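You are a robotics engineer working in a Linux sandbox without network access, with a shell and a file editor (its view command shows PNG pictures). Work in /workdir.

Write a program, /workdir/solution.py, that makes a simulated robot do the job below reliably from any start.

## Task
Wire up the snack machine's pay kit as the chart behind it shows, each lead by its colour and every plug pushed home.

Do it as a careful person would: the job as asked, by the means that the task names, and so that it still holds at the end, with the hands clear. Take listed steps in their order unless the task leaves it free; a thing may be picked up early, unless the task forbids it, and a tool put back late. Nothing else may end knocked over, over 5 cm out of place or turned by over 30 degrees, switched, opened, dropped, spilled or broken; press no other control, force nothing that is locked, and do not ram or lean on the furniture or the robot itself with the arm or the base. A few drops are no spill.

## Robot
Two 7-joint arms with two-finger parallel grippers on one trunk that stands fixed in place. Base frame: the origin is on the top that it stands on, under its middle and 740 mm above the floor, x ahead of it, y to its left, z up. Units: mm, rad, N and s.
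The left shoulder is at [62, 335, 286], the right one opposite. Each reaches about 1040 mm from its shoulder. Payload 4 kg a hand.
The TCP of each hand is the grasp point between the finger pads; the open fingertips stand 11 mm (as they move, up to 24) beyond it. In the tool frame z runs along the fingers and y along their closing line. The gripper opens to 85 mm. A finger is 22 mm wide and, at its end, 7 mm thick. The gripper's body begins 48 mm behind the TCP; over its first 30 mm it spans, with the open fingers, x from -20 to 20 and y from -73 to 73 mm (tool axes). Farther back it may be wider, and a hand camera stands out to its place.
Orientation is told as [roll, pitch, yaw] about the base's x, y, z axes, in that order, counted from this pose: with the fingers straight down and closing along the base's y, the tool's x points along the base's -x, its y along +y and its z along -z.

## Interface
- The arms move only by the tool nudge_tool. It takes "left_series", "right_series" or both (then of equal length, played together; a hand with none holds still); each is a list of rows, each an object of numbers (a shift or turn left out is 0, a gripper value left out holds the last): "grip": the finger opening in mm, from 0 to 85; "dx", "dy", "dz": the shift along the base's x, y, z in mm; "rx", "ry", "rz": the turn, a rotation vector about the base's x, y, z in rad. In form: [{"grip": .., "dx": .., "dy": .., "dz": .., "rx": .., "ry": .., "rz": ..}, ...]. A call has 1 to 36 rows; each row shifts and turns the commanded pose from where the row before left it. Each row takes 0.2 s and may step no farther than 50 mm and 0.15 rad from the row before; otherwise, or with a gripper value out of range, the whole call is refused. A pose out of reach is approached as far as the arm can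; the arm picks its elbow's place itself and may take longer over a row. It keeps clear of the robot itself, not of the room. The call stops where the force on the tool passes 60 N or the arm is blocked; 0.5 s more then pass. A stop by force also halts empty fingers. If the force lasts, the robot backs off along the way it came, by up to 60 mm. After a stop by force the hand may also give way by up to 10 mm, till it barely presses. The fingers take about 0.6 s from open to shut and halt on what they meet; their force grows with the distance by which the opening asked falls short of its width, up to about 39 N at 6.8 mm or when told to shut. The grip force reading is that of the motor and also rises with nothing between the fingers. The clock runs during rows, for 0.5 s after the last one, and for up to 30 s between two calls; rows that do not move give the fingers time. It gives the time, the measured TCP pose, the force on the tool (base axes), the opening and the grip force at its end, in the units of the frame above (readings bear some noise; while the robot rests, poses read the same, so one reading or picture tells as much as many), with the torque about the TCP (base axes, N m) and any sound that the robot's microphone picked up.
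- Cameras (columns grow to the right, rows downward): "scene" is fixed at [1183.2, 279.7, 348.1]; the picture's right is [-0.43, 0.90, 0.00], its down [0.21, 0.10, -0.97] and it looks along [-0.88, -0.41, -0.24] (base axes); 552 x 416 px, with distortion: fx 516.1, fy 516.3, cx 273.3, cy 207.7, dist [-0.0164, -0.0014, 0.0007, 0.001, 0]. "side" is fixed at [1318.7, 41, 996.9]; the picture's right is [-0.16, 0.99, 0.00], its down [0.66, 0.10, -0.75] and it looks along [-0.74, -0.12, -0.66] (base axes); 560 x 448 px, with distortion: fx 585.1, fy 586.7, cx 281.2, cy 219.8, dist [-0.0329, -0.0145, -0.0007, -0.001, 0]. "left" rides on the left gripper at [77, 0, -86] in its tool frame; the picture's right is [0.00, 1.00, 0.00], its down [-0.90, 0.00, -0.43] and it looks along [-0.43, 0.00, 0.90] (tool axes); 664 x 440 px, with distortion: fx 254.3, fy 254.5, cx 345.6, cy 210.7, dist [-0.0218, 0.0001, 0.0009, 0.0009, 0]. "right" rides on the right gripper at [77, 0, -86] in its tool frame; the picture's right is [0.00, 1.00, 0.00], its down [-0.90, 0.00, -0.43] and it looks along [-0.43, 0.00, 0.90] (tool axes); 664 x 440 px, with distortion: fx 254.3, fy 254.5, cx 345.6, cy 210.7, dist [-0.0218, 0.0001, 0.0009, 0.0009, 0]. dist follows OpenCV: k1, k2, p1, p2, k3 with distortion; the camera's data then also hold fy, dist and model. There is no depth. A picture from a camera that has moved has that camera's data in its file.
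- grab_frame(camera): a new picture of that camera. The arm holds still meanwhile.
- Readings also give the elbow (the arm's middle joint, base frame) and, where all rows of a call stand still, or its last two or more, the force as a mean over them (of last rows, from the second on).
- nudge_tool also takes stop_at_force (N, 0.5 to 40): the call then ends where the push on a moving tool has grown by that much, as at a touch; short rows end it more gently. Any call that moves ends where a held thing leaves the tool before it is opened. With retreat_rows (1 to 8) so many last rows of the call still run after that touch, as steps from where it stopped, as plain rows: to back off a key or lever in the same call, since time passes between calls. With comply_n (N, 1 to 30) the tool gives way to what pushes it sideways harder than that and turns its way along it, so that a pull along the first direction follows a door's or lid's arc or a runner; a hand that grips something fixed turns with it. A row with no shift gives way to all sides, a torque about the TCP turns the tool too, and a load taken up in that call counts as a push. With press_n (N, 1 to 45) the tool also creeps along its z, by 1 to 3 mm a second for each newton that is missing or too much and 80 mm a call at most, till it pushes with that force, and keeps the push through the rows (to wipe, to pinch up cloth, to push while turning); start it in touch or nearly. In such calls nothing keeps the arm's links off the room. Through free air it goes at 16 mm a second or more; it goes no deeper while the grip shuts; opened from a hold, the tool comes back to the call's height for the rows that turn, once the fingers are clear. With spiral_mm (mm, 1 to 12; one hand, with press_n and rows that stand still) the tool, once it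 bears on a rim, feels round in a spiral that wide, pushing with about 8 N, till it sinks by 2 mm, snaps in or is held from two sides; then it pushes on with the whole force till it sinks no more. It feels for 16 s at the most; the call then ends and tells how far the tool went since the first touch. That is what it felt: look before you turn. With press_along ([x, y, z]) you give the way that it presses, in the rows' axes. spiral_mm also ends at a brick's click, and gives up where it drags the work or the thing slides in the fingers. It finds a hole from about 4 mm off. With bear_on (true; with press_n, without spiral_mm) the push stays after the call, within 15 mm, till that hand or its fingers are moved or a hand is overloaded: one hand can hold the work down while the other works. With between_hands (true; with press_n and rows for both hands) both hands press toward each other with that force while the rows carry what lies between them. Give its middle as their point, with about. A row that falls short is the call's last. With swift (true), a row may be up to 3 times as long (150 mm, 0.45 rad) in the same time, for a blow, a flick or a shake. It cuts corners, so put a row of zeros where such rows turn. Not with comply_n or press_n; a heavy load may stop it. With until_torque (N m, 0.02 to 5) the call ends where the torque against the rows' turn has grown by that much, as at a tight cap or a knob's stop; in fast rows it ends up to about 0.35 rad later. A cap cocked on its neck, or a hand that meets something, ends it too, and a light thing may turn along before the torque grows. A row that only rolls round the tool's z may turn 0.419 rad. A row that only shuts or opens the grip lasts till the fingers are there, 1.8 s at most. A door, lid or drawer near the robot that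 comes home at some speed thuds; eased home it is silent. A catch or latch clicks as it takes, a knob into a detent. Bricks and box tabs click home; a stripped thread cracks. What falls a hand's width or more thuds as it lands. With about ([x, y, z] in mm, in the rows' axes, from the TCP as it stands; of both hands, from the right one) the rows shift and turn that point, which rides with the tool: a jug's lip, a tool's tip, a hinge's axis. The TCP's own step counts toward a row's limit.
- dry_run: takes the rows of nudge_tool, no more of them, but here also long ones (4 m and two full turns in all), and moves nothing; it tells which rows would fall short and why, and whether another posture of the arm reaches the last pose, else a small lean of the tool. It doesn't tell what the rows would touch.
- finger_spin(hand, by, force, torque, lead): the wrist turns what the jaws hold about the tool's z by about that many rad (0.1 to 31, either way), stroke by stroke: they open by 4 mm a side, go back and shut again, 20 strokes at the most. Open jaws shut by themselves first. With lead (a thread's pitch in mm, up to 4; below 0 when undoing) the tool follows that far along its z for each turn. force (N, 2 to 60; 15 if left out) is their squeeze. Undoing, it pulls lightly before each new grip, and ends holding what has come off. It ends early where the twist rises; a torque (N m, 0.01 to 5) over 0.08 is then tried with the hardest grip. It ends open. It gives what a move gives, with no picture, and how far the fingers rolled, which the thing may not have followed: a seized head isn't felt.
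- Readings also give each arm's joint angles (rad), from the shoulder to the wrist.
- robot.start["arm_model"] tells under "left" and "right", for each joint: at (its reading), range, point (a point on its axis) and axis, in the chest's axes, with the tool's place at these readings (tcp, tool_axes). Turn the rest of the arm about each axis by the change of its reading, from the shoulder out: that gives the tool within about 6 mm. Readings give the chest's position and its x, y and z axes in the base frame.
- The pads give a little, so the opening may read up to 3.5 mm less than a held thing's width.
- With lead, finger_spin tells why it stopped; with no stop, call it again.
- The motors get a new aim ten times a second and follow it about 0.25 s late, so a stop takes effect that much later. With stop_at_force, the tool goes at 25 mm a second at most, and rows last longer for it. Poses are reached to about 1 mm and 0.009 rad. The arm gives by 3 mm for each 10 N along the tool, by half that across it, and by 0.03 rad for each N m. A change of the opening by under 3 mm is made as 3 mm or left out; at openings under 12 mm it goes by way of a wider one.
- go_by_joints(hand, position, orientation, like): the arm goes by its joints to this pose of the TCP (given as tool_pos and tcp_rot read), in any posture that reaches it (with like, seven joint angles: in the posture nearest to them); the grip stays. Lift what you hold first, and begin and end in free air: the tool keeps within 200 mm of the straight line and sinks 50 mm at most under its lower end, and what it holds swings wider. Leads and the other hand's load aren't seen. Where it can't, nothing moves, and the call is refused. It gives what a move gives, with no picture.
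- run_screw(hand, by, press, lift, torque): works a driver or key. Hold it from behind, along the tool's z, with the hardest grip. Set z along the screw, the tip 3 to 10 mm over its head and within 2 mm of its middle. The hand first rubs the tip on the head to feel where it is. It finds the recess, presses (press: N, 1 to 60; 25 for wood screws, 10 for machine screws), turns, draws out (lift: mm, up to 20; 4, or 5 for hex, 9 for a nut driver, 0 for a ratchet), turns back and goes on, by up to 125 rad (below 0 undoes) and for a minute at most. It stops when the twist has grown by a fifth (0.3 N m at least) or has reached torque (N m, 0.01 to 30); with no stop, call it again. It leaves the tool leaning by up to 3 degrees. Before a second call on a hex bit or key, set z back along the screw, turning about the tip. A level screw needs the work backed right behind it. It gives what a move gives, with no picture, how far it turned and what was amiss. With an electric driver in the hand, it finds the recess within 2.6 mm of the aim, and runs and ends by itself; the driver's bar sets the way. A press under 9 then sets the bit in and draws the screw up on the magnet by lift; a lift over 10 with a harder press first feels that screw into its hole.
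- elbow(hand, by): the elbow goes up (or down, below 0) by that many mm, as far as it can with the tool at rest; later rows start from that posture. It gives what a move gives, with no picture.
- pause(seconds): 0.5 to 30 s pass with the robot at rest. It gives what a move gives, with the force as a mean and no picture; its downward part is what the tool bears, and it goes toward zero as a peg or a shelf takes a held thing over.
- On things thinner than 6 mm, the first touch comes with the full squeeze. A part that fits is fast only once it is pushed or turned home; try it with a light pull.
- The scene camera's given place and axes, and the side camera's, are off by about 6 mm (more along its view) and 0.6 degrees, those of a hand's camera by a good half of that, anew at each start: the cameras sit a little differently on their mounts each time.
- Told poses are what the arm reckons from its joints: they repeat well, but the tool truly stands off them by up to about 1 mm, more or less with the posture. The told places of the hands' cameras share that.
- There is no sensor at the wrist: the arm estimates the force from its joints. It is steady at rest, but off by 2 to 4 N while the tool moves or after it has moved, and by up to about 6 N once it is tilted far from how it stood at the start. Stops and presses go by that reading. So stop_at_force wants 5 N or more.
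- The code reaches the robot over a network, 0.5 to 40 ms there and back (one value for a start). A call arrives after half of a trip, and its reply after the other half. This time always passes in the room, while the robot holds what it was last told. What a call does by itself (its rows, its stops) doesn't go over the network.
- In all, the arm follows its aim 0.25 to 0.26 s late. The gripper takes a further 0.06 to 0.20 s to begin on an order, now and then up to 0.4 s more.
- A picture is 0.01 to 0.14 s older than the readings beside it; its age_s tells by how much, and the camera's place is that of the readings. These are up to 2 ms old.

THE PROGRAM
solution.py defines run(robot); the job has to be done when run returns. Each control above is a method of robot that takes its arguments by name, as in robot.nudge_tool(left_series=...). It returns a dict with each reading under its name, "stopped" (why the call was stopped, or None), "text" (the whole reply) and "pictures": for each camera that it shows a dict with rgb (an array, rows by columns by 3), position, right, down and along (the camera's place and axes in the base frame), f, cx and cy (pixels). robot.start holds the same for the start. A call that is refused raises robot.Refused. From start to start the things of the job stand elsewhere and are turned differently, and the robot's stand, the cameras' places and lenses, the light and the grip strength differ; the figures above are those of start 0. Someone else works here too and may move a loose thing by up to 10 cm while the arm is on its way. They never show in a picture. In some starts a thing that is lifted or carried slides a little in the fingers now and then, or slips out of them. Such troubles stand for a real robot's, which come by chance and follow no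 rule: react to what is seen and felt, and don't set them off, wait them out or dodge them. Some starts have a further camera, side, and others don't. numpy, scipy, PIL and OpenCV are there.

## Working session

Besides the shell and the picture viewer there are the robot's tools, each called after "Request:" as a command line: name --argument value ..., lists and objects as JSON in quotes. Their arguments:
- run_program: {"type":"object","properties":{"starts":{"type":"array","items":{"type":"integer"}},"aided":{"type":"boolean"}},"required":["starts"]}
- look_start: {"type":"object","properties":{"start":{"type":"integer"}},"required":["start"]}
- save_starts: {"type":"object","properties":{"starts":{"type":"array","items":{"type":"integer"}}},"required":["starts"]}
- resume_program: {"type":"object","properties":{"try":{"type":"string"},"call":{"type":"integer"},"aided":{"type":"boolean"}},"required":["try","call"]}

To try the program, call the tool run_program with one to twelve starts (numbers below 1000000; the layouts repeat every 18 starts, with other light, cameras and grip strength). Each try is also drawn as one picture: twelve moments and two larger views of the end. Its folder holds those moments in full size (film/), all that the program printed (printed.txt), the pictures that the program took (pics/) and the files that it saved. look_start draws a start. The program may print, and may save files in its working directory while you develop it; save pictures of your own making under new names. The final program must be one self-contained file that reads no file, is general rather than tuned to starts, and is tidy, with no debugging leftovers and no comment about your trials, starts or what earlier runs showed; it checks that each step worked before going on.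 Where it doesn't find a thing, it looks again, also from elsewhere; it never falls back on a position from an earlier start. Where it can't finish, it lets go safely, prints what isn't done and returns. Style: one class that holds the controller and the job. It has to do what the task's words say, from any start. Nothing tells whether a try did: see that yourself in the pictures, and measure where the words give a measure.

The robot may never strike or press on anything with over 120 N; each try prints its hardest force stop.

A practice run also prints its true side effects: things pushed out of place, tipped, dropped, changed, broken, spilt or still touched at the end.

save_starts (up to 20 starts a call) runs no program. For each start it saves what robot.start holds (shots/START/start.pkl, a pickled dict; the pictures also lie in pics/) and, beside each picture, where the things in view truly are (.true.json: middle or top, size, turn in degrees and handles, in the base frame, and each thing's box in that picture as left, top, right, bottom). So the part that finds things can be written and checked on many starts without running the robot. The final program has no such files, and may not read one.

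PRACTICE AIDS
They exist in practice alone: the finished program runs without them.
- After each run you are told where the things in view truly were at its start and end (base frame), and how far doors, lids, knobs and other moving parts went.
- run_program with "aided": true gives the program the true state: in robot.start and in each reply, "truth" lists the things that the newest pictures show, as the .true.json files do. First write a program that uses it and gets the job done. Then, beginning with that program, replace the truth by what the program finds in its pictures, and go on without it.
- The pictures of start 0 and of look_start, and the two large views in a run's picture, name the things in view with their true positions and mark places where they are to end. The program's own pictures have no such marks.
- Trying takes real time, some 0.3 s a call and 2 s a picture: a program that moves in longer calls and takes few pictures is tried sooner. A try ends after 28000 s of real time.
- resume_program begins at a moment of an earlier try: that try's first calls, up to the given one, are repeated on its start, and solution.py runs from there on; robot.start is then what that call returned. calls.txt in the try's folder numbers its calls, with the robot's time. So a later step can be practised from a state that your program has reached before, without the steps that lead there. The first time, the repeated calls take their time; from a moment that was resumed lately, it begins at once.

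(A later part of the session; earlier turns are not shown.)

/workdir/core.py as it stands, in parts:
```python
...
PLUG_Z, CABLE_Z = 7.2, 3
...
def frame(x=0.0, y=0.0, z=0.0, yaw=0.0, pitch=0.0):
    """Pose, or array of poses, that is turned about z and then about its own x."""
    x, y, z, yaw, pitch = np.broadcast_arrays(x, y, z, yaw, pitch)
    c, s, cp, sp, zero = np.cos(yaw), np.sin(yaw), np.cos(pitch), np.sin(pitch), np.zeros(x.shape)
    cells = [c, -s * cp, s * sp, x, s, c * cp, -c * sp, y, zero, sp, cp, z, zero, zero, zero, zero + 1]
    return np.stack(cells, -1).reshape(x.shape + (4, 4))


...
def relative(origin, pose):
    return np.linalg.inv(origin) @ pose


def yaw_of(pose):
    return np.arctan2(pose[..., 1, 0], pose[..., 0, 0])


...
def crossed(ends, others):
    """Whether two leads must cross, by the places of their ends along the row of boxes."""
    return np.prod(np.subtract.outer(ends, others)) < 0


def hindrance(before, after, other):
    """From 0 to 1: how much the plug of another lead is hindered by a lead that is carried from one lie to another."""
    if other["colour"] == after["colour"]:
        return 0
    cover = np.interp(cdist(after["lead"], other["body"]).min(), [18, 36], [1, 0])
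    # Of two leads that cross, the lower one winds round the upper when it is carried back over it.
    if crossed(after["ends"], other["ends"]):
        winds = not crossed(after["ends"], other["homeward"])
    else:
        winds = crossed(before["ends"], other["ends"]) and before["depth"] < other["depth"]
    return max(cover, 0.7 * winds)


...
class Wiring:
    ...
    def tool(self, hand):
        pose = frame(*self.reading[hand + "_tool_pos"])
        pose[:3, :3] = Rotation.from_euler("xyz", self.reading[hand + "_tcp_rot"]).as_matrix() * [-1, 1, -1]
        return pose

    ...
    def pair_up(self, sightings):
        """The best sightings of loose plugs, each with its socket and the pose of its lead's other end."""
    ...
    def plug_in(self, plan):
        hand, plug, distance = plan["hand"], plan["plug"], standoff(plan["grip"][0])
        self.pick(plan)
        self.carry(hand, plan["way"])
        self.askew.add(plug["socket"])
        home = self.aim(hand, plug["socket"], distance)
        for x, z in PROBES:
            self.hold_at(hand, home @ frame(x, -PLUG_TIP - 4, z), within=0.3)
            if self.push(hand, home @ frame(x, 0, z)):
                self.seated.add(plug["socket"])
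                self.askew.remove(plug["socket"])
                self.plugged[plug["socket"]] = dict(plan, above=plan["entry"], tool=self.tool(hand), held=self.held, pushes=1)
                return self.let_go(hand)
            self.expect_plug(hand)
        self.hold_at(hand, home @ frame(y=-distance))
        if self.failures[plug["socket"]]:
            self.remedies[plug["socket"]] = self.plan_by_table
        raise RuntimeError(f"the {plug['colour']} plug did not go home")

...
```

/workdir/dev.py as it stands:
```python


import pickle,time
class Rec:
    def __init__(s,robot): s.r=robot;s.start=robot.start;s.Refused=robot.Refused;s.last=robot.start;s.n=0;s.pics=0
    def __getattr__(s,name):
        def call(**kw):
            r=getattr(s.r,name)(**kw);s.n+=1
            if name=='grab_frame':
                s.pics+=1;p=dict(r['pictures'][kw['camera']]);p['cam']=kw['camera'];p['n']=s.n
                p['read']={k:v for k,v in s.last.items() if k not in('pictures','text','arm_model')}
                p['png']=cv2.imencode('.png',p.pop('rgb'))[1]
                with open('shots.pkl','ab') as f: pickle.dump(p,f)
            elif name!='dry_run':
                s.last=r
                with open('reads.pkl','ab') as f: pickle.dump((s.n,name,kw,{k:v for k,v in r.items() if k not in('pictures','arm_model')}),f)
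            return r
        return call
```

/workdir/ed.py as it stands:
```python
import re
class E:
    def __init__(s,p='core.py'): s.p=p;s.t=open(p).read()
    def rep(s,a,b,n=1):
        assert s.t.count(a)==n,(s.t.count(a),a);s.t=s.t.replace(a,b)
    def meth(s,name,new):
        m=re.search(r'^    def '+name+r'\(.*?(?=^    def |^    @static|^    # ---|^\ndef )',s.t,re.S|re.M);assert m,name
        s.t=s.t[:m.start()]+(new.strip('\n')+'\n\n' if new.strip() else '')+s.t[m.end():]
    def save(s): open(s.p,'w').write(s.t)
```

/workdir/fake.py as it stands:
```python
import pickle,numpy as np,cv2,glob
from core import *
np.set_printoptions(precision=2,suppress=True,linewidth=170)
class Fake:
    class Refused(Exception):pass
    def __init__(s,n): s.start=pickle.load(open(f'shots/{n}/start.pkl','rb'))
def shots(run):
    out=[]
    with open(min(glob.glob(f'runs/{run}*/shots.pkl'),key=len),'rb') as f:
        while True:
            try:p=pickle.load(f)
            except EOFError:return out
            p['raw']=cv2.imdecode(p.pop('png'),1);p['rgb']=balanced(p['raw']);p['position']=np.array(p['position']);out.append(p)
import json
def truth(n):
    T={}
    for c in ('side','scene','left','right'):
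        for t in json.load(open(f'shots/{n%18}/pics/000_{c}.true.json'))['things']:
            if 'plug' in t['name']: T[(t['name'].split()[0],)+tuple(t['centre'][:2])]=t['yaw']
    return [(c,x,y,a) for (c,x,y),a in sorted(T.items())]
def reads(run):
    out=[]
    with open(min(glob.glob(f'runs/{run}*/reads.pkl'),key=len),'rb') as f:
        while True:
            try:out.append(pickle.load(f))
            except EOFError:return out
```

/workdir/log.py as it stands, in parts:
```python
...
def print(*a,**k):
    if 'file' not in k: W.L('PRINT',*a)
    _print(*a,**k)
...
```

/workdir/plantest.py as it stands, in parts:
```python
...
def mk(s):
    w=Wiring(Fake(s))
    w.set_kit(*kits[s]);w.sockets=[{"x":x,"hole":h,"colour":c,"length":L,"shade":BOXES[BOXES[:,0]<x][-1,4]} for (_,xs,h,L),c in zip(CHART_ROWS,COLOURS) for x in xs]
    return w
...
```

```bash
cd /workdir && python3 - <<'E'
from plantest import *
for s in range(18):
    w=mk(s)
    P=[dict(colour=c,pose=frame(x,y,PLUG_Z,np.radians(a)),quality=1,id=i) for i,(c,x,y,a) in enumerate(truth(s))]
    L=w.pair_up(P)
    o=[]
    for p in sorted(L,key=lambda p:relative(w.kit,p['pose'])[0,3]):
        r=relative(w.kit,p['pose'])
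        o.append(f"{p['colour'][0]}({r[0,3]:.0f},{r[1,3]:.0f},{np.degrees(yaw_of(r)):.0f})>{w.sockets[p['socket']]['x']}")
    print(s,*o)
E
```

```text
0 y(-269,-48,-17)>-310 r(-220,-128,-20)>-190 r(-88,-176,-21)>-75 b(-26,-46,-3)>25 y(3,-138,-22)>75 g(72,-198,10)>-25 g(209,-172,8)>190 b(255,-50,-1)>310
1 y(-349,-94,-5)>-310 r(-281,-94,-17)>-190 r(-147,-135,-17)>-75 y(-70,-120,-5)>75 b(26,-127,6)>25 g(79,-140,-3)>-25 g(218,-145,-5)>190 b(304,-73,8)>310
2 y(-327,-53,-8)>-310 r(-234,-43,-9)>-190 r(-95,-66,-9)>-75 y(-50,-94,-8)>75 b(49,-77,-22)>25 g(95,-88,-1)>-25 g(235,-91,-1)>190 b(309,-181,-22)>310
3 r(-272,-32,-4)>-190 y(-193,-141,-4)>-310 r(-132,-41,-4)>-75 b(-5,-151,10)>25 g(0,-88,11)>-25 y(87,-158,-4)>75 g(138,-61,11)>190 b(274,-131,3)>310
4 y(-301,-196,8)>-310 r(-267,-63,-7)>-190 r(-128,-81,-7)>-75 y(-23,-158,8)>75 b(25,-90,-9)>25 g(83,-119,-13)>-25 g(219,-149,-13)>190 b(303,-132,-9)>310
5 y(-279,-203,13)>-310 r(-269,-100,26)>-190 r(-145,-38,26)>-75 b(-21,-26,-3)>25 y(3,-141,17)>75 g(78,-189,16)>-25 g(213,-150,17)>190 b(259,-40,-3)>310
6 y(-294,-208,11)>-310 r(-217,-198,24)>-190 r(-89,-141,24)>-75 y(-21,-144,13)>75 b(36,-146,21)>25 g(113,-126,14)>-25 g(249,-92,14)>190 b(298,-46,21)>310
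7 y(-273,-111,3)>-310 r(-219,-72,4)>-190 r(-79,-62,4)>-75 y(7,-99,3)>75 b(15,-169,5)>25 g(103,-92,22)>-25 g(232,-40,22)>190 b(294,-145,5)>310
8 y(-331,-194,26)>-310 r(-265,-165,35)>-190 r(-151,-84,35)>-75 y(-79,-70,28)>75 b(4,-35,-8)>25 g(21,-148,17)>-25 g(155,-108,16)>190 b(275,-99,-16)>310
9 y(-335,-61,8)>-310 r(-224,-111,31)>-190 r(-105,-38,31)>-75 y(-57,-25,8)>75 g(-9,-110,31)>-25 b(41,-123,-17)>25 g(121,-59,26)>190 b(312,-177,-13)>310
10 y(-315,-144,12)>-310 r(-253,1,-11)>-190 r(-115,-26,-11)>-75 y(-41,-85,12)>75 g(0,-202,17)>-25 b(62,-38,-23)>25 g(134,-161,17)>190 b(320,-146,-23)>310
11 y(-336,-31,-12)>-310 r(-269,-78,8)>-190 r(-130,-58,8)>-75 y(-62,-90,-12)>75 g(-13,-33,11)>-25 b(6,-166,6)>25 g(125,-5,11)>190 b(284,-136,6)>310
12 y(-322,-159,4)>-310 r(-261,-55,-10)>-190 r(-123,-80,-10)>-75 y(-43,-138,4)>75 b(59,-145,20)>25 g(128,-90,18)>-25 g(262,-47,18)>190 b(323,-51,20)>310
13 y(-310,-96,11)>-310 r(-201,-125,-20)>-190 r(-71,-178,-19)>-75 y(-35,-40,11)>75 b(8,-128,8)>25 g(82,-48,-7)>-25 g(221,-64,-7)>190 b(286,-89,8)>310
14 y(-286,-121,-0)>-310 r(-134,-50,11)>-190 y(-6,-123,-0)>75 r(4,-25,11)>-75 b(69,-75,-3)>25 g(93,-196,26)>-25 g(217,-131,26)>190 b(349,-91,-3)>310
15 y(-261,-26,-19)>-310 r(-190,-156,-16)>-190 r(-57,-196,-17)>-75 y(2,-122,-19)>75 b(30,-200,18)>25 g(111,-108,-35)>-25 g(225,-187,-35)>190 b(297,-114,18)>310
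16 y(-328,-151,1)>-310 r(-118,-128,-31)>-190 y(-49,-149,-0)>75 r(2,-201,-31)>-75 b(50,-116,-1)>25 g(90,-96,-13)>-25 g(225,-129,-13)>190 b(330,-120,-1)>310
17 y(-279,-52,-20)>-310 r(-215,-198,11)>-190 r(-80,-180,7)>-75 y(-25,-168,-24)>75 b(30,-77,2)>25 g(104,-75,-8)>-25 g(242,-95,-8)>190 b(310,-70,2)>310
```

```bash
cd /workdir && cat > e11.py <<'E'
from ed import *
e=E()
e.rep('''    # Of two leads that cross, the lower one winds round the upper when it is carried back over it.
    if crossed(after["ends"], other["ends"]):
''','''    if (before["ends"][0] < other["ends"][0]) == (after["ends"][0] < other["ends"][0]):
        return cover
    # Of two leads that cross, the lower one winds round the upper when it is carried back over it.
    if crossed(after["ends"], other["ends"]):
''')
e.rep('''        winds = crossed(before["ends"], other["ends"]) and before["depth"] < other["depth"]
''','''        winds = before["depth"] < other["depth"]
''')
e.save()
E
python3 e11.py && (python3 plantest.py 0 2 4 6 8 10 12 14 16 > pa.txt & python3 plantest.py 1 3 5 7 9 11 13 15 17 > pb.txt; wait); cat pa.txt pb.txt | sort -n
```

```text
0 : -310Lt3 [-190Lt-10/2 -220,-128>-210,-48] -190Lt3 190 -75 75 25 -25/2 310Lt13 10s
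1 : 310Lt13 [-190Lt-10 -281,-94>-210,-48] [-310t50 -349,-94>-270,-48] -310Lt3 -190Lt3 190 25 -25 75/2 -75 13s
2 : [PULL -310 -327,-53>-282,-72 L68] [-310Lt-10 -282,-72>-180,-48] -310Lt3 310Lt3 -190Lt3 190 25 [A75t0 -50,-94>-60,-120] -25 75 -75 41s
3 : [-310t10 -193,-141>-180,-65] -310Lt3 310Lt7/3 [PULL -190 -272,-32>-184,-114 L48] -190 -75 [A25t0 -5,-151>0,-240] 75 190 -25 25 41s
4 : [-310t20/3 -301,-196>-180,-65] -310Lt3 310Lt7/3 -190Lt3 190 -75 25 -25!0.3 75 15s
5 : -310 -190 -75 75 25 [-25t-10 78,-189>-30,-65] 310Lt5/2 [190Lt-10 213,-150>120,-48] 190Lt13 -25 13s
6 : -310 [PULL 310L 298,-46>200,-116 L48] [310Lt-10 200,-116>180,-90] -190 -75 25 75 [-25Lt-10/2 113,-126>120,-65] -25Lt3 310Lt3 [190Lt-10/2 249,-92>120,-48] 190Lt10 14s
7 : -310 -190 [PULL 190L 232,-40>170,-85 L68] -75 [A75t0 7,-99>-30,-200] 25 -25Lt3/2 [310Lt-20/2 294,-145>90,-90] 310Lt3 [190Lt0 170,-85>120,-48] 190Lt10 75 29s
8 : -310 [310Lt-10/2 275,-99>90,-65] -190 [A-25t10 21,-148>60,-120] [A-25t0 52,-126>60,-160] 25 -25 310Lt3 [190Lt-10/2 155,-108>90,-48] 190Lt13 75Lt3 -75 30s
9 : [-310t50 -335,-61>-270,-48] -310Lt3 310Lt3 -190/3 190 [A25t0 41,-123>120,-90] 75 -75/2 -25 25 27s
10 : [-310t30 -315,-144>-180,-65] -310Lt3 [PULL -190 -253,1>-184,-83 L88] -190 190 -75 25 310Lt7/3 [A75t0 -41,-85>60,-90] -25 75 32s
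11 : [PULL -310 -336,-31>-317,-61 L148] [-310Lt0 -317,-61>-180,-48] 310Lt7/3 190/2 75/2 -75 25 [-25t40 -13,-33>-30,-65] -25 [A-310t0 -174,-46>-150,-90] -310Lt5/2 -190Lt3 25s
12 : [-310t30/3 -322,-159>-180,-65] -310Lt3 310Lt13 -190Lt3 190Lt16 -75 25/2 75 -25/2 6s
13 : [-310t40 -310,-96>-240,-48] -310Lt3 310Lt10 [-190t30 -201,-125>-210,-90] -190Lt3 190 -75 25 [A-25t0 82,-48>120,-90] 75 -25/2 30s
14 : [-310t30 -286,-121>-210,-48] -310Lt3 310Lt10 190 [A25t0 69,-75>60,-240] 75 -190Lt3 -75 -25/2 25/2 30s
15 : -310/2 [310Lt-10 297,-114>180,-90] -190 -75 [A75t0 2,-122>-30,-160 !0.7] 25 75 -25 310Lt3 [PULL 190 225,-187>110,-174 L149] [190t20 110,-174>60,-65] [PULL 190COV 60,-69>-5,-115 L161] [190Lt0 -5,-115>120,-48] 190Lt13 57s
16 : -310 [310Lt-20/4 330,-120>150,-120] -190 [A75t0 -49,-149>-60,-200] -75 25 -25 [310Lt-10 152,-117>120,-65] 310Lt3 [190Lt-10/2 225,-129>90,-48] 190Lt13 75 28s
17 : -310 [310Lt-10 310,-70>180,-90] -190 -75 25 -25Lt3/2 310Lt3 75 [190Lt-10/2 242,-95>120,-48] 190Lt13 8s
```

```bash
cd /workdir && cp core.py core_026.py && cat core.py dev.py log.py > solution.py && python3 -c "import solution" && cat lg.py
```

```text
import sys,glob,re
"""compact view of a run's log"""
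V=len(sys.argv)>2
for d in sorted(glob.glob(f'runs/{sys.argv[1]}')):
    print('==',d);o=''
    for l in open(d+'/log.txt'):
        m=re.match(r'\[(\d+) t(\d+)\] +(\S+) ?(.*)',l.rstrip());n,t,k,r=m.groups();r=re.sub(r' +',' ',r).replace('[ ','[').replace(' ]',']')
        if k=='survey': o+=f'\n{n} sv{r[0]}/{r.count("q")}'
        elif k=='PLAN': o+=' '+r.replace(',7.2','').replace('plug_in ','')
        elif k=='inhand': o+=' ih'+r.split(' w')[0] if V else ''
        elif k=='socket': o+=' so'+r.split(' ',1)[1] if V else ''
        elif k=='aim': o+=' aim'+r.split(',')[1]
        elif k=='nudge':
            m=re.match(r"\{(.*?)\} \((.*?)\) \[(.*?)\] (\S+) ?(.*)",r);p=m[2].split(',')
            o+=' '+('SP' if 'spiral' in m[1] else 'P'+m[1].split(': ')[1] if 'press' in m[1] else f'N@{n}')+f":{p[1]}"+('' if m[4]=='None' else '!'+m[4])+(' <'+m[5][-32:]+'>' if m[5] else '')
        elif k in('kit','cal'): o+=f' {k}{r}'
        else: o+=f' {k}@{n} {r}'
    print(o)
```

Request:
run_program --starts '[27]'

```text
start 27: the program crashed; ended at 205 s after 103 calls; force stops 0; side effects: none; picture: runs/026_start27/film.png
truly, at the start (base frame, mm): red lead middle [364.0, -152.0, 3.0]; red plug middle [240.0, -194.0, 8.0], turned 76.0 degrees; red plug middle [273.0, -58.0, 8.0], turned 76.0 degrees; yellow lead middle [332.0, -218.0, 3.0]; yellow plug middle [127.0, -237.0, 8.0], turned 53.0 degrees; yellow plug middle [297.0, -15.0, 8.0], turned 53.0 degrees; green lead middle [527.0, -10.0, 4.0]; green plug middle [447.0, 87.0, 8.0], turned 71.0 degrees; green plug middle [392.0, -41.0, 8.0], turned 76.0 degrees; blue lead middle [628.0, -65.0, -4.0]; blue plug middle [666.0, 139.0, 8.0], turned 32.0 degrees; blue plug middle [436.0,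 -15.0, 8.0], turned 28.0 degrees
truly, at the end (base frame, mm): red lead middle [364.0, -152.0, 3.0]; red plug middle [240.0, -194.0, 8.0], turned 76.0 degrees; red plug middle [273.0, -58.0, 8.0], turned 76.0 degrees; yellow lead middle [314.0, -201.0, 8.0]; yellow plug middle [100.0, -192.0, 40.0], turned 45.0 degrees; yellow plug middle [297.0, -15.0, 8.0], turned 53.0 degrees; green lead middle [527.0, -10.0, 4.0]; green plug middle [447.0, 87.0, 8.0], turned 71.0 degrees; green plug middle [392.0, -41.0, 8.0], turned 76.0 degrees; blue lead middle [628.0, -65.0, -4.0]; blue plug middle [666.0, 139.0, 8.0], turned 32.0 degrees; blue plug middle [436.0, -15.0, 8.0], turned 28.0 degrees
Traceback (most recent call last):
  File "solution.py", line 1372, in run
    W=Dev(Rec(robot));W.run()
                      ~~~~~^^
  File "solution.py", line 1286, in run
    step()
    ~~~~^^
  File "solution.py", line 1284, in <lambda>
    for step in (lambda: (self.prepare(), self.wire()), lambda: self.take_turn("left"), lambda: self.take_turn("right")):
                                          ~~~~~~~~~^^
  File "solution.py", line 1275, in wire
    self.advance(anew=setbacks > 0)
    ~~~~~~~~~~~~^^^^^^^^^^^^^^^^^^^
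  File "solution.py", line 1252, in advance
    plan = self.choose()
  File "solution.py", line 1328, in choose
    with open('state.pkl','ab') as f: pickle.dump((s.robot.n,{k:v for k,v in s.__dict__.items() if k not in('robot','reading','remedies')}),f)
                                      ~~~~~~~~~~~^^^^^^^^^^^^^^^^^^^^^^^^^^^^^^^^^^^^^^^^^^^^^^^^^^^^^^^^^^^^^^^^^^^^^^^^^^^^^^^^^^^^^^^^^^^^^
_pickle.PicklingError: Can't pickle <class '<run_path>.Dev'>: import of module '<run_path>' failed
```

```bash
cd /workdir && cat > e12.py <<'E'
from ed import *
e=E()
e.rep('''dict(plan, above=plan["entry"], tool=self.tool(hand), held=self.held, pushes=1)''','''{"hand": hand, "above": plan["entry"], "tool": self.tool(hand),
                                                "held": self.held, "pushes": 1}''')
e.save()
E
python3 e12.py; cp core.py core_026.py && cat core.py dev.py log.py > solution.py && python3 -c "import solution"
```

```text
(no output)
```

Request:
run_program --starts '[27]'

```text
start 27: the program ran to its end; ended at 589 s after 329 calls; force stops 0; side effects: none; picture: runs/027_start27/film.png
truly, at the start (base frame, mm): red lead middle [364.0, -152.0, 3.0]; red plug middle [240.0, -194.0, 8.0], turned 76.0 degrees; red plug middle [273.0, -58.0, 8.0], turned 76.0 degrees; yellow lead middle [332.0, -218.0, 3.0]; yellow plug middle [127.0, -237.0, 8.0], turned 53.0 degrees; yellow plug middle [297.0, -15.0, 8.0], turned 53.0 degrees; green lead middle [527.0, -10.0, 4.0]; green plug middle [447.0, 87.0, 8.0], turned 71.0 degrees; green plug middle [392.0, -41.0, 8.0], turned 76.0 degrees; blue lead middle [628.0, -65.0, -4.0]; blue plug middle [666.0, 139.0, 8.0], turned 32.0 degrees; blue plug middle [436.0, -15.0, 8.0],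 turned 28.0 degrees
truly, at the end (base frame, mm): red lead middle [304.0, -145.0, 19.0]; red plug middle [186.0, -108.0, 40.0], turned 45.0 degrees; red plug middle [268.0, -27.0, 39.0], turned 46.0 degrees; yellow lead middle [328.0, -157.0, 13.0]; yellow plug middle [100.0, -192.0, 40.0], turned 46.0 degrees; yellow plug middle [373.0, 80.0, 40.0], turned 45.0 degrees; green lead middle [444.0, 8.0, 24.0]; green plug middle [454.0, 162.0, 40.0], turned 45.0 degrees; green plug middle [302.0, 10.0, 40.0], turned 46.0 degrees; blue lead middle [560.0, 57.0, 13.0]; blue plug middle [540.0, 245.0, 40.0], turned 46.0 degrees; blue plug middle [339.0, 44.0, 40.0], turned 46.0 degrees
All eight plugs are home.
```

View /workdir/runs/027_start27/film.png

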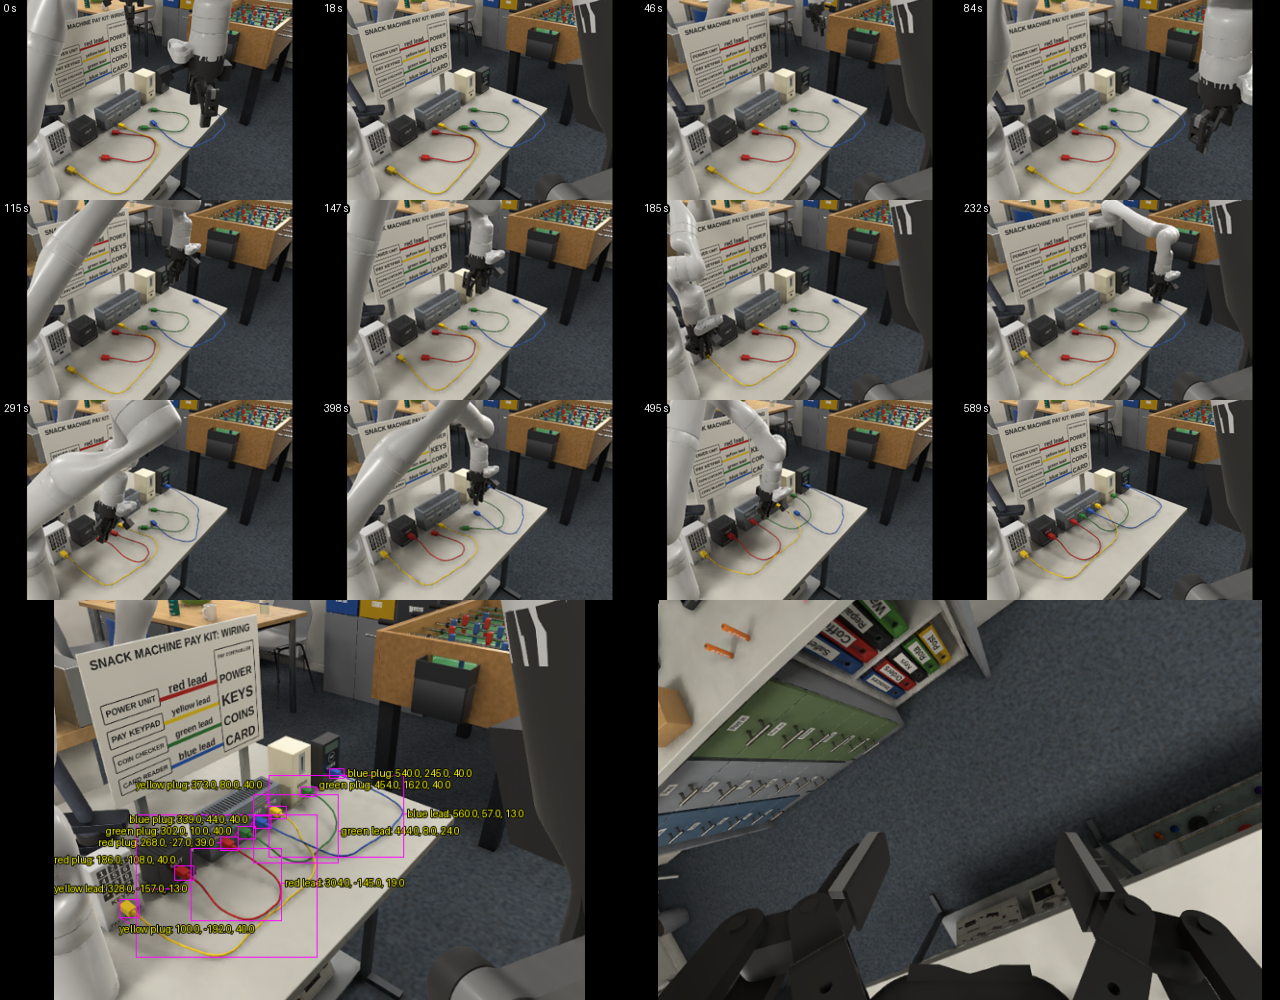

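```bash
cd /workdir && python3 lg.py '027_start27' | cut -c1-260; ls runs/027_start27
```

```text
== runs/027_start27
 kit[300.61 43.59 45.26] kit[314.96 44.8 46.35] calleft [0.61 -1.35 0.89] calright [0.89 0.82 2.53] kit[313.27 34.12 45.65]
45 sv2/8 yellow (-324.0,-60.7,8) -> -310 relocate right [50 0 4 3] m25 spot(-270.0,-48.0,0) h0.0/0.0 3s
67 sv2/8 yellow (-269.8,-44.1,-4) -> -310 left [3. 0. 8. 6.] m-3 h0.0/0.0 0s travel@75 left off 0.024 gap 21 travel@84 left off 0.006 gap 13 aim-7.4 P10:-12.0 P16:-6.5!snap P3:-6.4
106 sv2/7 blue (322.5,-180.6,-14) -> 310 left [3. 0. 8. 6.] m-1 h0.0/0.0 0s travel@112 left off 0.074 gap 17 aim-14.0 P10:-18.8 P16:-13.8!snap P3:-13.8
136 sv1/6 red (-214.3,-109.7,30) -> -190 right [13. 0. 8. 4.5] m34 h0.0/0.0 1s aim-11.1 P10:-16.1 P16:-11.1!snap P3:-11.2
166 sv1/5 green (130.6,-63.7,26) -> 190 right [20. 0. 4. 3.] m34 h0.0/0.0 0s aim-17.5 P10:-21.1 P16:-19.5 P22:-15.5!snap P3:-15.7
191 sv1/4 blue (51.5,-123.8,-17) -> 25 relocate right [0 0 4 3] m53 spot(120.0,-90.0,0) h1.0/0.0 23s
209 sv1/4 yellow (-46.6,-27.1,8) -> 75 right [13. 0. 8. 4.5] m36 h0.0/0.0 0s aim-14.7 P10:-18.7 P16:-17.4 P22:-13.3!snap P3:-13.6
232 sv1/3 red (-99.4,-38.9,16) -> -75 right [13. 0. 8. 4.5] m36 h0.0/0.0 0s aim-14.7 P10:-18.4 P16:-13.1!snap P3:-13.1
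257 sv1/2 green (3.3,-118.9,37) -> -25 right [13. 0. 8. 4.5] m37 h0.0/0.0 0s aim-15.4 P10:-18.9 P16:-17.6 P22:-13.6!snap P3:-13.7
280 sv1/1 blue (118.5,-90.5,-13) -> 25 right [13. 0. 8. 4.5] m37 h0.0/0.0 0s aim-13.6 P10:-18.9 P16:-16.5 P22:-12.6!snap P3:-12.8 seated@310 0.94/-2.9 0.95/-0.8 0.95/-3.4 0.95/0.2 0.95/-1.0 0.87/0.8 0.89/0.4 0.84/2.1 proud [7] P10:-13.3 P16:-13.3 P22:-13.2 P28
calls.txt
film
film.png
log.txt
pics
printed.txt
reads.pkl
shots.pkl
solution.py
state.pkl
```

```bash
cd /workdir && python3 - <<'E'
import glob,re,numpy as np
from scipy.stats import siegelslopes
xs=np.array([-190,-75,-310,75,-25,190,25,310.])
np.set_printoptions(precision=1,suppress=True,linewidth=200)
for f in sorted(glob.glob('runs/02[57]*/log.txt')):
    for l in open(f):
        if ' seated ' in l:
            v=np.array(re.findall(r'(-?\d\.\d\d)/(-?[\d.]+)',l),float)
            if len(v)==8:
                k=v[:,0]>.6
                if k.sum()<3: continue
                a,b=siegelslopes(v[k,1],xs[k])[:2]
                o=np.argsort(xs)
                print(f[5:16],np.where(k,v[:,1]-a*xs-b,np.nan)[o])
E
```

```text
025_start1/ [-0.3 -0.7  0.1  0.3  0.2 -0.3  0.1 -0.1]
025_start10 [ 0.4  0.8 -0.5  0.1 -0.2 -0.2  0.2 -0.1]
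025_start11 [ 1.9  1.6 -0.3 -0.1 -0.5 -0.2  0.1  0.1]
025_start12 [-0.   0.   0.1  0.1 -0.1 -0.1 -0.2  0.1]
025_start13 [-0.9 -0.1  0.1  0.2  0.2 -0.2  0.1 -0.2]
025_start14 [-0.1  0.1  1.   nan -0.3  nan  0.3 -0.2]
025_start14 [-0.   0.   0.9 -0.1  0.1  0.1 -0.  -0.2]
025_start15 [ 0.  -0.1  0.  -0.4  0.9  0.7 -0.  -0.7]
025_start16 [ 1.  -0.  -0.  -0.1  0.   0.1  0.1 -0.4]
025_start17 [ 0.7 -0.4  0.4 -0.2 -0.2  0.1  0.1 -0.1]
025_start4/ [-0.8 -1.   0.5  0.1 -0.   0.2  0.  -0.4]
025_start9/ [ 0.7  0.  -1.3 -1.   nan  0.9  0.3 -2.7]
025_start9/ [ 0.4  0.  -0.8 -0.7  nan  1.3  1.  -1.8]
025_start9/ [ 0.4  0.  -0.9 -0.8  nan  1.7  1.  -1.6]
027_start27 [ 0.  -0.6  0.5 -0.1  0.8  0.2 -0.2  0. ]
```

Request:
run_program --starts '[18,20,21,23,24,25,26,33,34]'

```text
start 18: the program ran to its end; ended at 648 s after 368 calls; force stops 0; side effects: none; picture: runs/028_start18/film.png
truly, at the start (base frame, mm): red lead middle [354.0, -280.0, 5.0]; red plug middle [245.0, -209.0, 8.0], turned 25.0 degrees; red plug middle [372.0, -150.0, 8.0], turned 24.0 degrees; yellow lead middle [345.0, -260.0, 3.0]; yellow plug middle [154.0, -187.0, 8.0], turned 28.0 degrees; yellow plug middle [410.0, -59.0, 8.0], turned 23.0 degrees; green lead middle [631.0, -60.0, 3.0]; green plug middle [580.0, 63.0, 8.0], turned 53.0 degrees; green plug middle [501.0, -52.0, 8.0], turned 55.0 degrees; blue lead middle [529.0, -24.0, 3.0]; blue plug middle [526.0, 181.0, 8.0], turned 44.0 degrees; blue plug middle [324.0, -14.0, 8.0], turned 42.0 degrees
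truly, at the end (base frame, mm): red lead middle [303.0, -145.0, 19.0]; red plug middle [186.0, -108.0, 40.0], turned 45.0 degrees; red plug middle [268.0, -27.0, 40.0], turned 45.0 degrees; yellow lead middle [334.0, -150.0, 14.0]; yellow plug middle [100.0, -192.0, 40.0], turned 45.0 degrees; yellow plug middle [373.0, 80.0, 40.0], turned 45.0 degrees; green lead middle [453.0, 14.0, 25.0]; green plug middle [454.0, 162.0, 40.0], turned 47.0 degrees; green plug middle [302.0, 10.0, 40.0], turned 46.0 degrees; blue lead middle [527.0, 27.0, 13.0]; blue plug middle [540.0, 245.0, 40.0], turned 45.0 degrees; blue plug middle [339.0, 44.0, 40.0], turned 46.0 degrees
All eight plugs are home.

start 20: the program ran to its end; ended at 583 s after 329 calls; force stops 0; side effects: none; picture: runs/028_start20/film.png
truly, at the start (base frame, mm): red lead middle [292.0, -195.0, 3.0]; red plug middle [171.0, -147.0, 8.0], turned 36.0 degrees; red plug middle [285.0, -65.0, 8.0], turned 36.0 degrees; yellow lead middle [315.0, -258.0, 3.0]; yellow plug middle [112.0, -220.0, 8.0], turned 37.0 degrees; yellow plug middle [336.0, -53.0, 8.0], turned 37.0 degrees; green lead middle [563.0, 22.0, 3.0]; green plug middle [536.0, 151.0, 8.0], turned 44.0 degrees; green plug middle [435.0, 54.0, 8.0], turned 44.0 degrees; blue lead middle [582.0, -54.0, 3.0]; blue plug middle [652.0, 139.0, 8.0], turned 23.0 degrees; blue plug middle [394.0, 29.0, 8.0], turned 23.0 degrees
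truly, at the end (base frame, mm): red lead middle [303.0, -145.0, 19.0]; red plug middle [186.0, -108.0, 40.0], turned 45.0 degrees; red plug middle [268.0, -27.0, 40.0], turned 45.0 degrees; yellow lead middle [327.0, -157.0, 14.0]; yellow plug middle [100.0, -192.0, 40.0], turned 45.0 degrees; yellow plug middle [372.0, 80.0, 40.0], turned 45.0 degrees; green lead middle [451.0, 12.0, 24.0]; green plug middle [454.0, 162.0, 40.0], turned 45.0 degrees; green plug middle [302.0, 9.0, 40.0], turned 45.0 degrees; blue lead middle [544.0, 40.0, 13.0]; blue plug middle [540.0, 245.0, 40.0], turned 45.0 degrees; blue plug middle [338.0, 43.0, 40.0], turned 45.0 degrees
All eight plugs are home.

start 21: the program ran to its end; ended at 626 s after 341 calls; force stops 0; side effects: none; picture: runs/028_start21/film.png
truly, at the start (base frame, mm): red lead middle [264.0, -213.0, 3.0]; red plug middle [139.0, -176.0, 8.0], turned 41.0 degrees; red plug middle [244.0, -84.0, 8.0], turned 41.0 degrees; yellow lead middle [476.0, -218.0, -5.0]; yellow plug middle [272.0, -197.0, 8.0], turned 41.0 degrees; yellow plug middle [482.0, -12.0, 8.0], turned 41.0 degrees; green lead middle [503.0, -27.0, 3.0]; green plug middle [449.0, 93.0, 8.0], turned 56.0 degrees; green plug middle [371.0, -23.0, 8.0], turned 56.0 degrees; blue lead middle [617.0, -65.0, -3.0]; blue plug middle [595.0, 140.0, 8.0], turned 48.0 degrees; blue plug middle [412.0, -72.0, 8.0], turned 55.0 degrees
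truly, at the end (base frame, mm): red lead middle [305.0, -143.0, 19.0]; red plug middle [186.0, -108.0, 40.0], turned 45.0 degrees; red plug middle [268.0, -27.0, 40.0], turned 46.0 degrees; yellow lead middle [332.0, -152.0, 14.0]; yellow plug middle [100.0, -192.0, 40.0], turned 45.0 degrees; yellow plug middle [373.0, 80.0, 40.0], turned 45.0 degrees; green lead middle [450.0, 13.0, 18.0]; green plug middle [454.0, 162.0, 40.0], turned 45.0 degrees; green plug middle [302.0, 10.0, 40.0], turned 45.0 degrees; blue lead middle [541.0, 37.0, 14.0]; blue plug middle [540.0, 245.0, 40.0], turned 45.0 degrees; blue plug middle [339.0, 43.0, 41.0], turned 45.0 degrees
All eight plugs are home.

start 23: the program ran to its end; ended at 863 s after 467 calls; force stops 0; side effects: none; picture: runs/028_start23/film.png
truly, at the start (base frame, mm): red lead middle [451.0, -57.0, 3.0]; red plug middle [325.0, -88.0, 8.0], turned 71.0 degrees; red plug middle [369.0, 44.0, 8.0], turned 71.0 degrees; yellow lead middle [595.0, -122.0, -8.0]; yellow plug middle [391.0, -167.0, 8.0], turned 58.0 degrees; yellow plug middle [546.0, 76.0, 8.0], turned 62.0 degrees; green lead middle [766.0, 103.0, 4.0]; green plug middle [701.0, 218.0, 8.0], turned 62.0 degrees; green plug middle [634.0, 95.0, 8.0], turned 61.0 degrees; blue lead middle [652.0, 123.0, 3.0]; blue plug middle [656.0, 328.0, 8.0], turned 42.0 degrees; blue plug middle [448.0, 140.0, 8.0], turned 42.0 degrees
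truly, at the end (base frame, mm): red lead middle [445.0, -3.0, 19.0]; red plug middle [328.0, 33.0, 40.0], turned 45.0 degrees; red plug middle [409.0, 114.0, 40.0], turned 45.0 degrees; yellow lead middle [472.0, -11.0, 12.0]; yellow plug middle [242.0, -50.0, 40.0], turned 46.0 degrees; yellow plug middle [514.0, 221.0, 39.0], turned 45.0 degrees; green lead middle [593.0, 156.0, 21.0]; green plug middle [595.0, 303.0, 40.0], turned 46.0 degrees; green plug middle [443.0, 151.0, 40.0], turned 45.0 degrees; blue lead middle [660.0, 166.0, 13.0]; blue plug middle [681.0, 386.0, 40.0], turned 45.0 degrees; blue plug middle [480.0, 185.0, 40.0], turned 45.0 degrees
All eight plugs are home.

start 24: the program ran to its end; ended at 701 s after 405 calls; force stops 0; side effects: none; picture: runs/028_start24/film.png
truly, at the start (base frame, mm): red lead middle [568.0, -88.0, 3.0]; red plug middle [440.0, -114.0, 8.0], turned 69.0 degrees; red plug middle [490.0, 17.0, 8.0], turned 69.0 degrees; yellow lead middle [593.0, -134.0, -10.0]; yellow plug middle [392.0, -175.0, 8.0], turned 56.0 degrees; yellow plug middle [540.0, 63.0, 8.0], turned 58.0 degrees; green lead middle [754.0, 173.0, 3.0]; green plug middle [694.0, 291.0, 8.0], turned 59.0 degrees; green plug middle [622.0, 171.0, 8.0], turned 59.0 degrees; blue lead middle [776.0, 170.0, 3.0]; blue plug middle [696.0, 358.0, 8.0], turned 66.0 degrees; blue plug middle [582.0, 102.0, 8.0], turned 66.0 degrees
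truly, at the end (base frame, mm): red lead middle [445.0, -3.0, 19.0]; red plug middle [328.0, 33.0, 40.0], turned 45.0 degrees; red plug middle [409.0, 114.0, 40.0], turned 46.0 degrees; yellow lead middle [472.0, -12.0, 14.0]; yellow plug middle [242.0, -50.0, 40.0], turned 46.0 degrees; yellow plug middle [514.0, 222.0, 40.0], turned 46.0 degrees; green lead middle [593.0, 154.0, 24.0]; green plug middle [595.0, 303.0, 40.0], turned 45.0 degrees; green plug middle [443.0, 151.0, 40.0], turned 46.0 degrees; blue lead middle [677.0, 175.0, 13.0]; blue plug middle [681.0, 386.0, 40.0], turned 45.0 degrees; blue plug middle [480.0, 185.0, 40.0], turned 45.0 degrees
All eight plugs are home.

start 25: the program ran to its end; ended at 590 s after 330 calls; force stops 0; side effects: none; picture: runs/028_start25/film.png
truly, at the start (base frame, mm): red lead middle [473.0, -49.0, 3.0]; red plug middle [344.0, -29.0, 8.0], turned 49.0 degrees; red plug middle [436.0, 77.0, 8.0], turned 49.0 degrees; yellow lead middle [517.0, -113.0, 3.0]; yellow plug middle [334.0, -94.0, 8.0], turned 48.0 degrees; yellow plug middle [523.0, 112.0, 8.0], turned 48.0 degrees; green lead middle [716.0, 204.0, 3.0]; green plug middle [641.0, 313.0, 8.0], turned 67.0 degrees; green plug middle [586.0, 185.0, 8.0], turned 67.0 degrees; blue lead middle [783.0, 80.0, -5.0]; blue plug middle [759.0, 282.0, 8.0], turned 50.0 degrees; blue plug middle [579.0, 68.0, 8.0], turned 50.0 degrees
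truly, at the end (base frame, mm): red lead middle [445.0, -4.0, 19.0]; red plug middle [328.0, 33.0, 40.0], turned 45.0 degrees; red plug middle [409.0, 114.0, 40.0], turned 46.0 degrees; yellow lead middle [461.0, -21.0, 16.0]; yellow plug middle [242.0, -50.0, 40.0], turned 45.0 degrees; yellow plug middle [514.0, 222.0, 40.0], turned 46.0 degrees; green lead middle [590.0, 154.0, 22.0]; green plug middle [595.0, 303.0, 40.0], turned 45.0 degrees; green plug middle [443.0, 150.0, 40.0], turned 43.0 degrees; blue lead middle [690.0, 186.0, 14.0]; blue plug middle [681.0, 386.0, 40.0], turned 45.0 degrees; blue plug middle [480.0, 185.0, 40.0], turned 45.0 degrees
All eight plugs are home.

start 26: the program ran to its end; ended at 2104 s after 1006 calls; force stops 0; side effects: none; picture: runs/028_start26/film.png
truly, at the start (base frame, mm): red lead middle [500.0, -73.0, 3.0]; red plug middle [380.0, -123.0, 8.0], turned 80.0 degrees; red plug middle [403.0, 15.0, 8.0], turned 80.0 degrees; yellow lead middle [543.0, -103.0, 3.0]; yellow plug middle [354.0, -190.0, 8.0], turned 71.0 degrees; yellow plug middle [444.0, 75.0, 8.0], turned 73.0 degrees; green lead middle [701.0, 98.0, 3.0]; green plug middle [637.0, 214.0, 8.0], turned 61.0 degrees; green plug middle [570.0, 91.0, 8.0], turned 62.0 degrees; blue lead middle [676.0, 104.0, 4.0]; blue plug middle [715.0, 306.0, 8.0], turned 29.0 degrees; blue plug middle [478.0, 159.0, 8.0], turned 37.0 degrees
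truly, at the end (base frame, mm): red lead middle [444.0, -4.0, 19.0]; red plug middle [328.0, 33.0, 40.0], turned 45.0 degrees; red plug middle [409.0, 114.0, 40.0], turned 45.0 degrees; yellow lead middle [455.0, -21.0, 15.0]; yellow plug middle [242.0, -50.0, 40.0], turned 46.0 degrees; yellow plug middle [514.0, 222.0, 40.0], turned 46.0 degrees; green lead middle [600.0, 168.0, 18.0]; green plug middle [596.0, 303.0, 40.0], turned 46.0 degrees; green plug middle [443.0, 151.0, 40.0], turned 46.0 degrees; blue lead middle [627.0, 166.0, 14.0]; blue plug middle [681.0, 386.0, 40.0], turned 45.0 degrees; blue plug middle [480.0, 185.0, 41.0], turned 46.0 degrees
Setback: the left arm met something: stopped (left hand): the held thing left the tool; the commanded pose is now the measured one.
Setback: another lead lies over the blue plug.
Setback: the fingers closed to 15.1 mm, not on what they were meant to.
Setback: another lead lies over the blue plug.
Setback: the fingers closed to 15.6 mm, not on what they were meant to.
Setback: another lead lies over the blue plug.
Setback: another lead lies over the blue plug.
Setback: another lead lies over the blue plug.
Setback: another lead lies over the blue plug.
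Setback: the blue plug is no longer where it was seen.
Setback: the blue plug is no longer where it was seen.
Setback: the blue plug is no longer where it was seen.
Setback: the blue plug is no longer where it was seen.
Setback: the blue plug is no longer where it was seen.
Setback: the fingers closed to 22.4 mm, not on what they were meant to.
Setback: the fingers closed to 0.0 mm, not on what they were meant to.
Setback: the blue plug is no longer where it was seen.
Setback: the blue plug is no longer where it was seen.
Setback: the blue plug is no longer where it was seen.
Setback: the left arm met something: stopped in row 3 (left hand): the force on the tool changed by as much as was asked; the commanded pose now lies on the row's line, as far along as the tool got.
Setback: the left arm met something: stopped in row 1 (left hand): the force on the tool changed by as much as was asked; the commanded pose now lies on the row's line, as far along as the tool got.
Setback: the blue plug is no longer where it was seen.
All eight plugs are home.

start 33: the program ran to its end; ended at 757 s after 430 calls; force stops 0; side effects: none; picture: runs/028_start33/film.png
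truly, at the start (base frame, mm): red lead middle [535.0, -136.0, 5.0]; red plug middle [420.0, -72.0, 8.0], turned 29.0 degrees; red plug middle [543.0, -6.0, 8.0], turned 28.0 degrees; yellow lead middle [471.0, -107.0, 3.0]; yellow plug middle [278.0, -30.0, 8.0], turned 26.0 degrees; yellow plug middle [532.0, 88.0, 8.0], turned 26.0 degrees; green lead middle [696.0, 79.0, 3.0]; green plug middle [736.0, 200.0, 8.0], turned 10.0 degrees; green plug middle [599.0, 175.0, 8.0], turned 10.0 degrees; blue lead middle [804.0, 110.0, -2.0]; blue plug middle [735.0, 302.0, 8.0], turned 63.0 degrees; blue plug middle [607.0, 53.0, 8.0], turned 63.0 degrees
truly, at the end (base frame, mm): red lead middle [447.0, -2.0, 20.0]; red plug middle [328.0, 33.0, 40.0], turned 46.0 degrees; red plug middle [409.0, 114.0, 40.0], turned 45.0 degrees; yellow lead middle [475.0, -9.0, 13.0]; yellow plug middle [242.0, -50.0, 40.0], turned 46.0 degrees; yellow plug middle [514.0, 221.0, 40.0], turned 45.0 degrees; green lead middle [594.0, 157.0, 19.0]; green plug middle [595.0, 303.0, 40.0], turned 45.0 degrees; green plug middle [443.0, 151.0, 40.0], turned 45.0 degrees; blue lead middle [677.0, 175.0, 12.0]; blue plug middle [681.0, 386.0, 40.0], turned 45.0 degrees; blue plug middle [480.0, 185.0, 40.0], turned 45.0 degrees
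All eight plugs are home.

start 34: the program ran to its end; ended at 695 s after 403 calls; force stops 0; side effects: none; picture: runs/028_start34/film.png
truly, at the start (base frame, mm): red lead middle [555.0, -81.0, 4.0]; red plug middle [460.0, 10.0, 8.0], turned 14.0 degrees; red plug middle [597.0, 43.0, 8.0], turned 14.0 degrees; yellow lead middle [534.0, -161.0, -4.0]; yellow plug middle [328.0, -155.0, 8.0], turned 46.0 degrees; yellow plug middle [524.0, 44.0, 8.0], turned 45.0 degrees; green lead middle [703.0, 120.0, 3.0]; green plug middle [704.0, 252.0, 8.0], turned 32.0 degrees; green plug middle [585.0, 179.0, 8.0], turned 32.0 degrees; blue lead middle [776.0, 127.0, 3.0]; blue plug middle [772.0, 332.0, 8.0], turned 44.0 degrees; blue plug middle [571.0, 137.0, 8.0], turned 44.0 degrees
truly, at the end (base frame, mm): red lead middle [445.0, -4.0, 19.0]; red plug middle [328.0, 33.0, 40.0], turned 45.0 degrees; red plug middle [409.0, 114.0, 40.0], turned 45.0 degrees; yellow lead middle [471.0, -13.0, 14.0]; yellow plug middle [242.0, -50.0, 40.0], turned 45.0 degrees; yellow plug middle [514.0, 222.0, 40.0], turned 45.0 degrees; green lead middle [591.0, 154.0, 20.0]; green plug middle [595.0, 303.0, 40.0], turned 45.0 degrees; green plug middle [443.0, 151.0, 40.0], turned 45.0 degrees; blue lead middle [677.0, 176.0, 12.0]; blue plug middle [681.0, 386.0, 40.0], turned 45.0 degrees; blue plug middle [480.0, 185.0, 40.0], turned 45.0 degrees
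All eight plugs are home.
```

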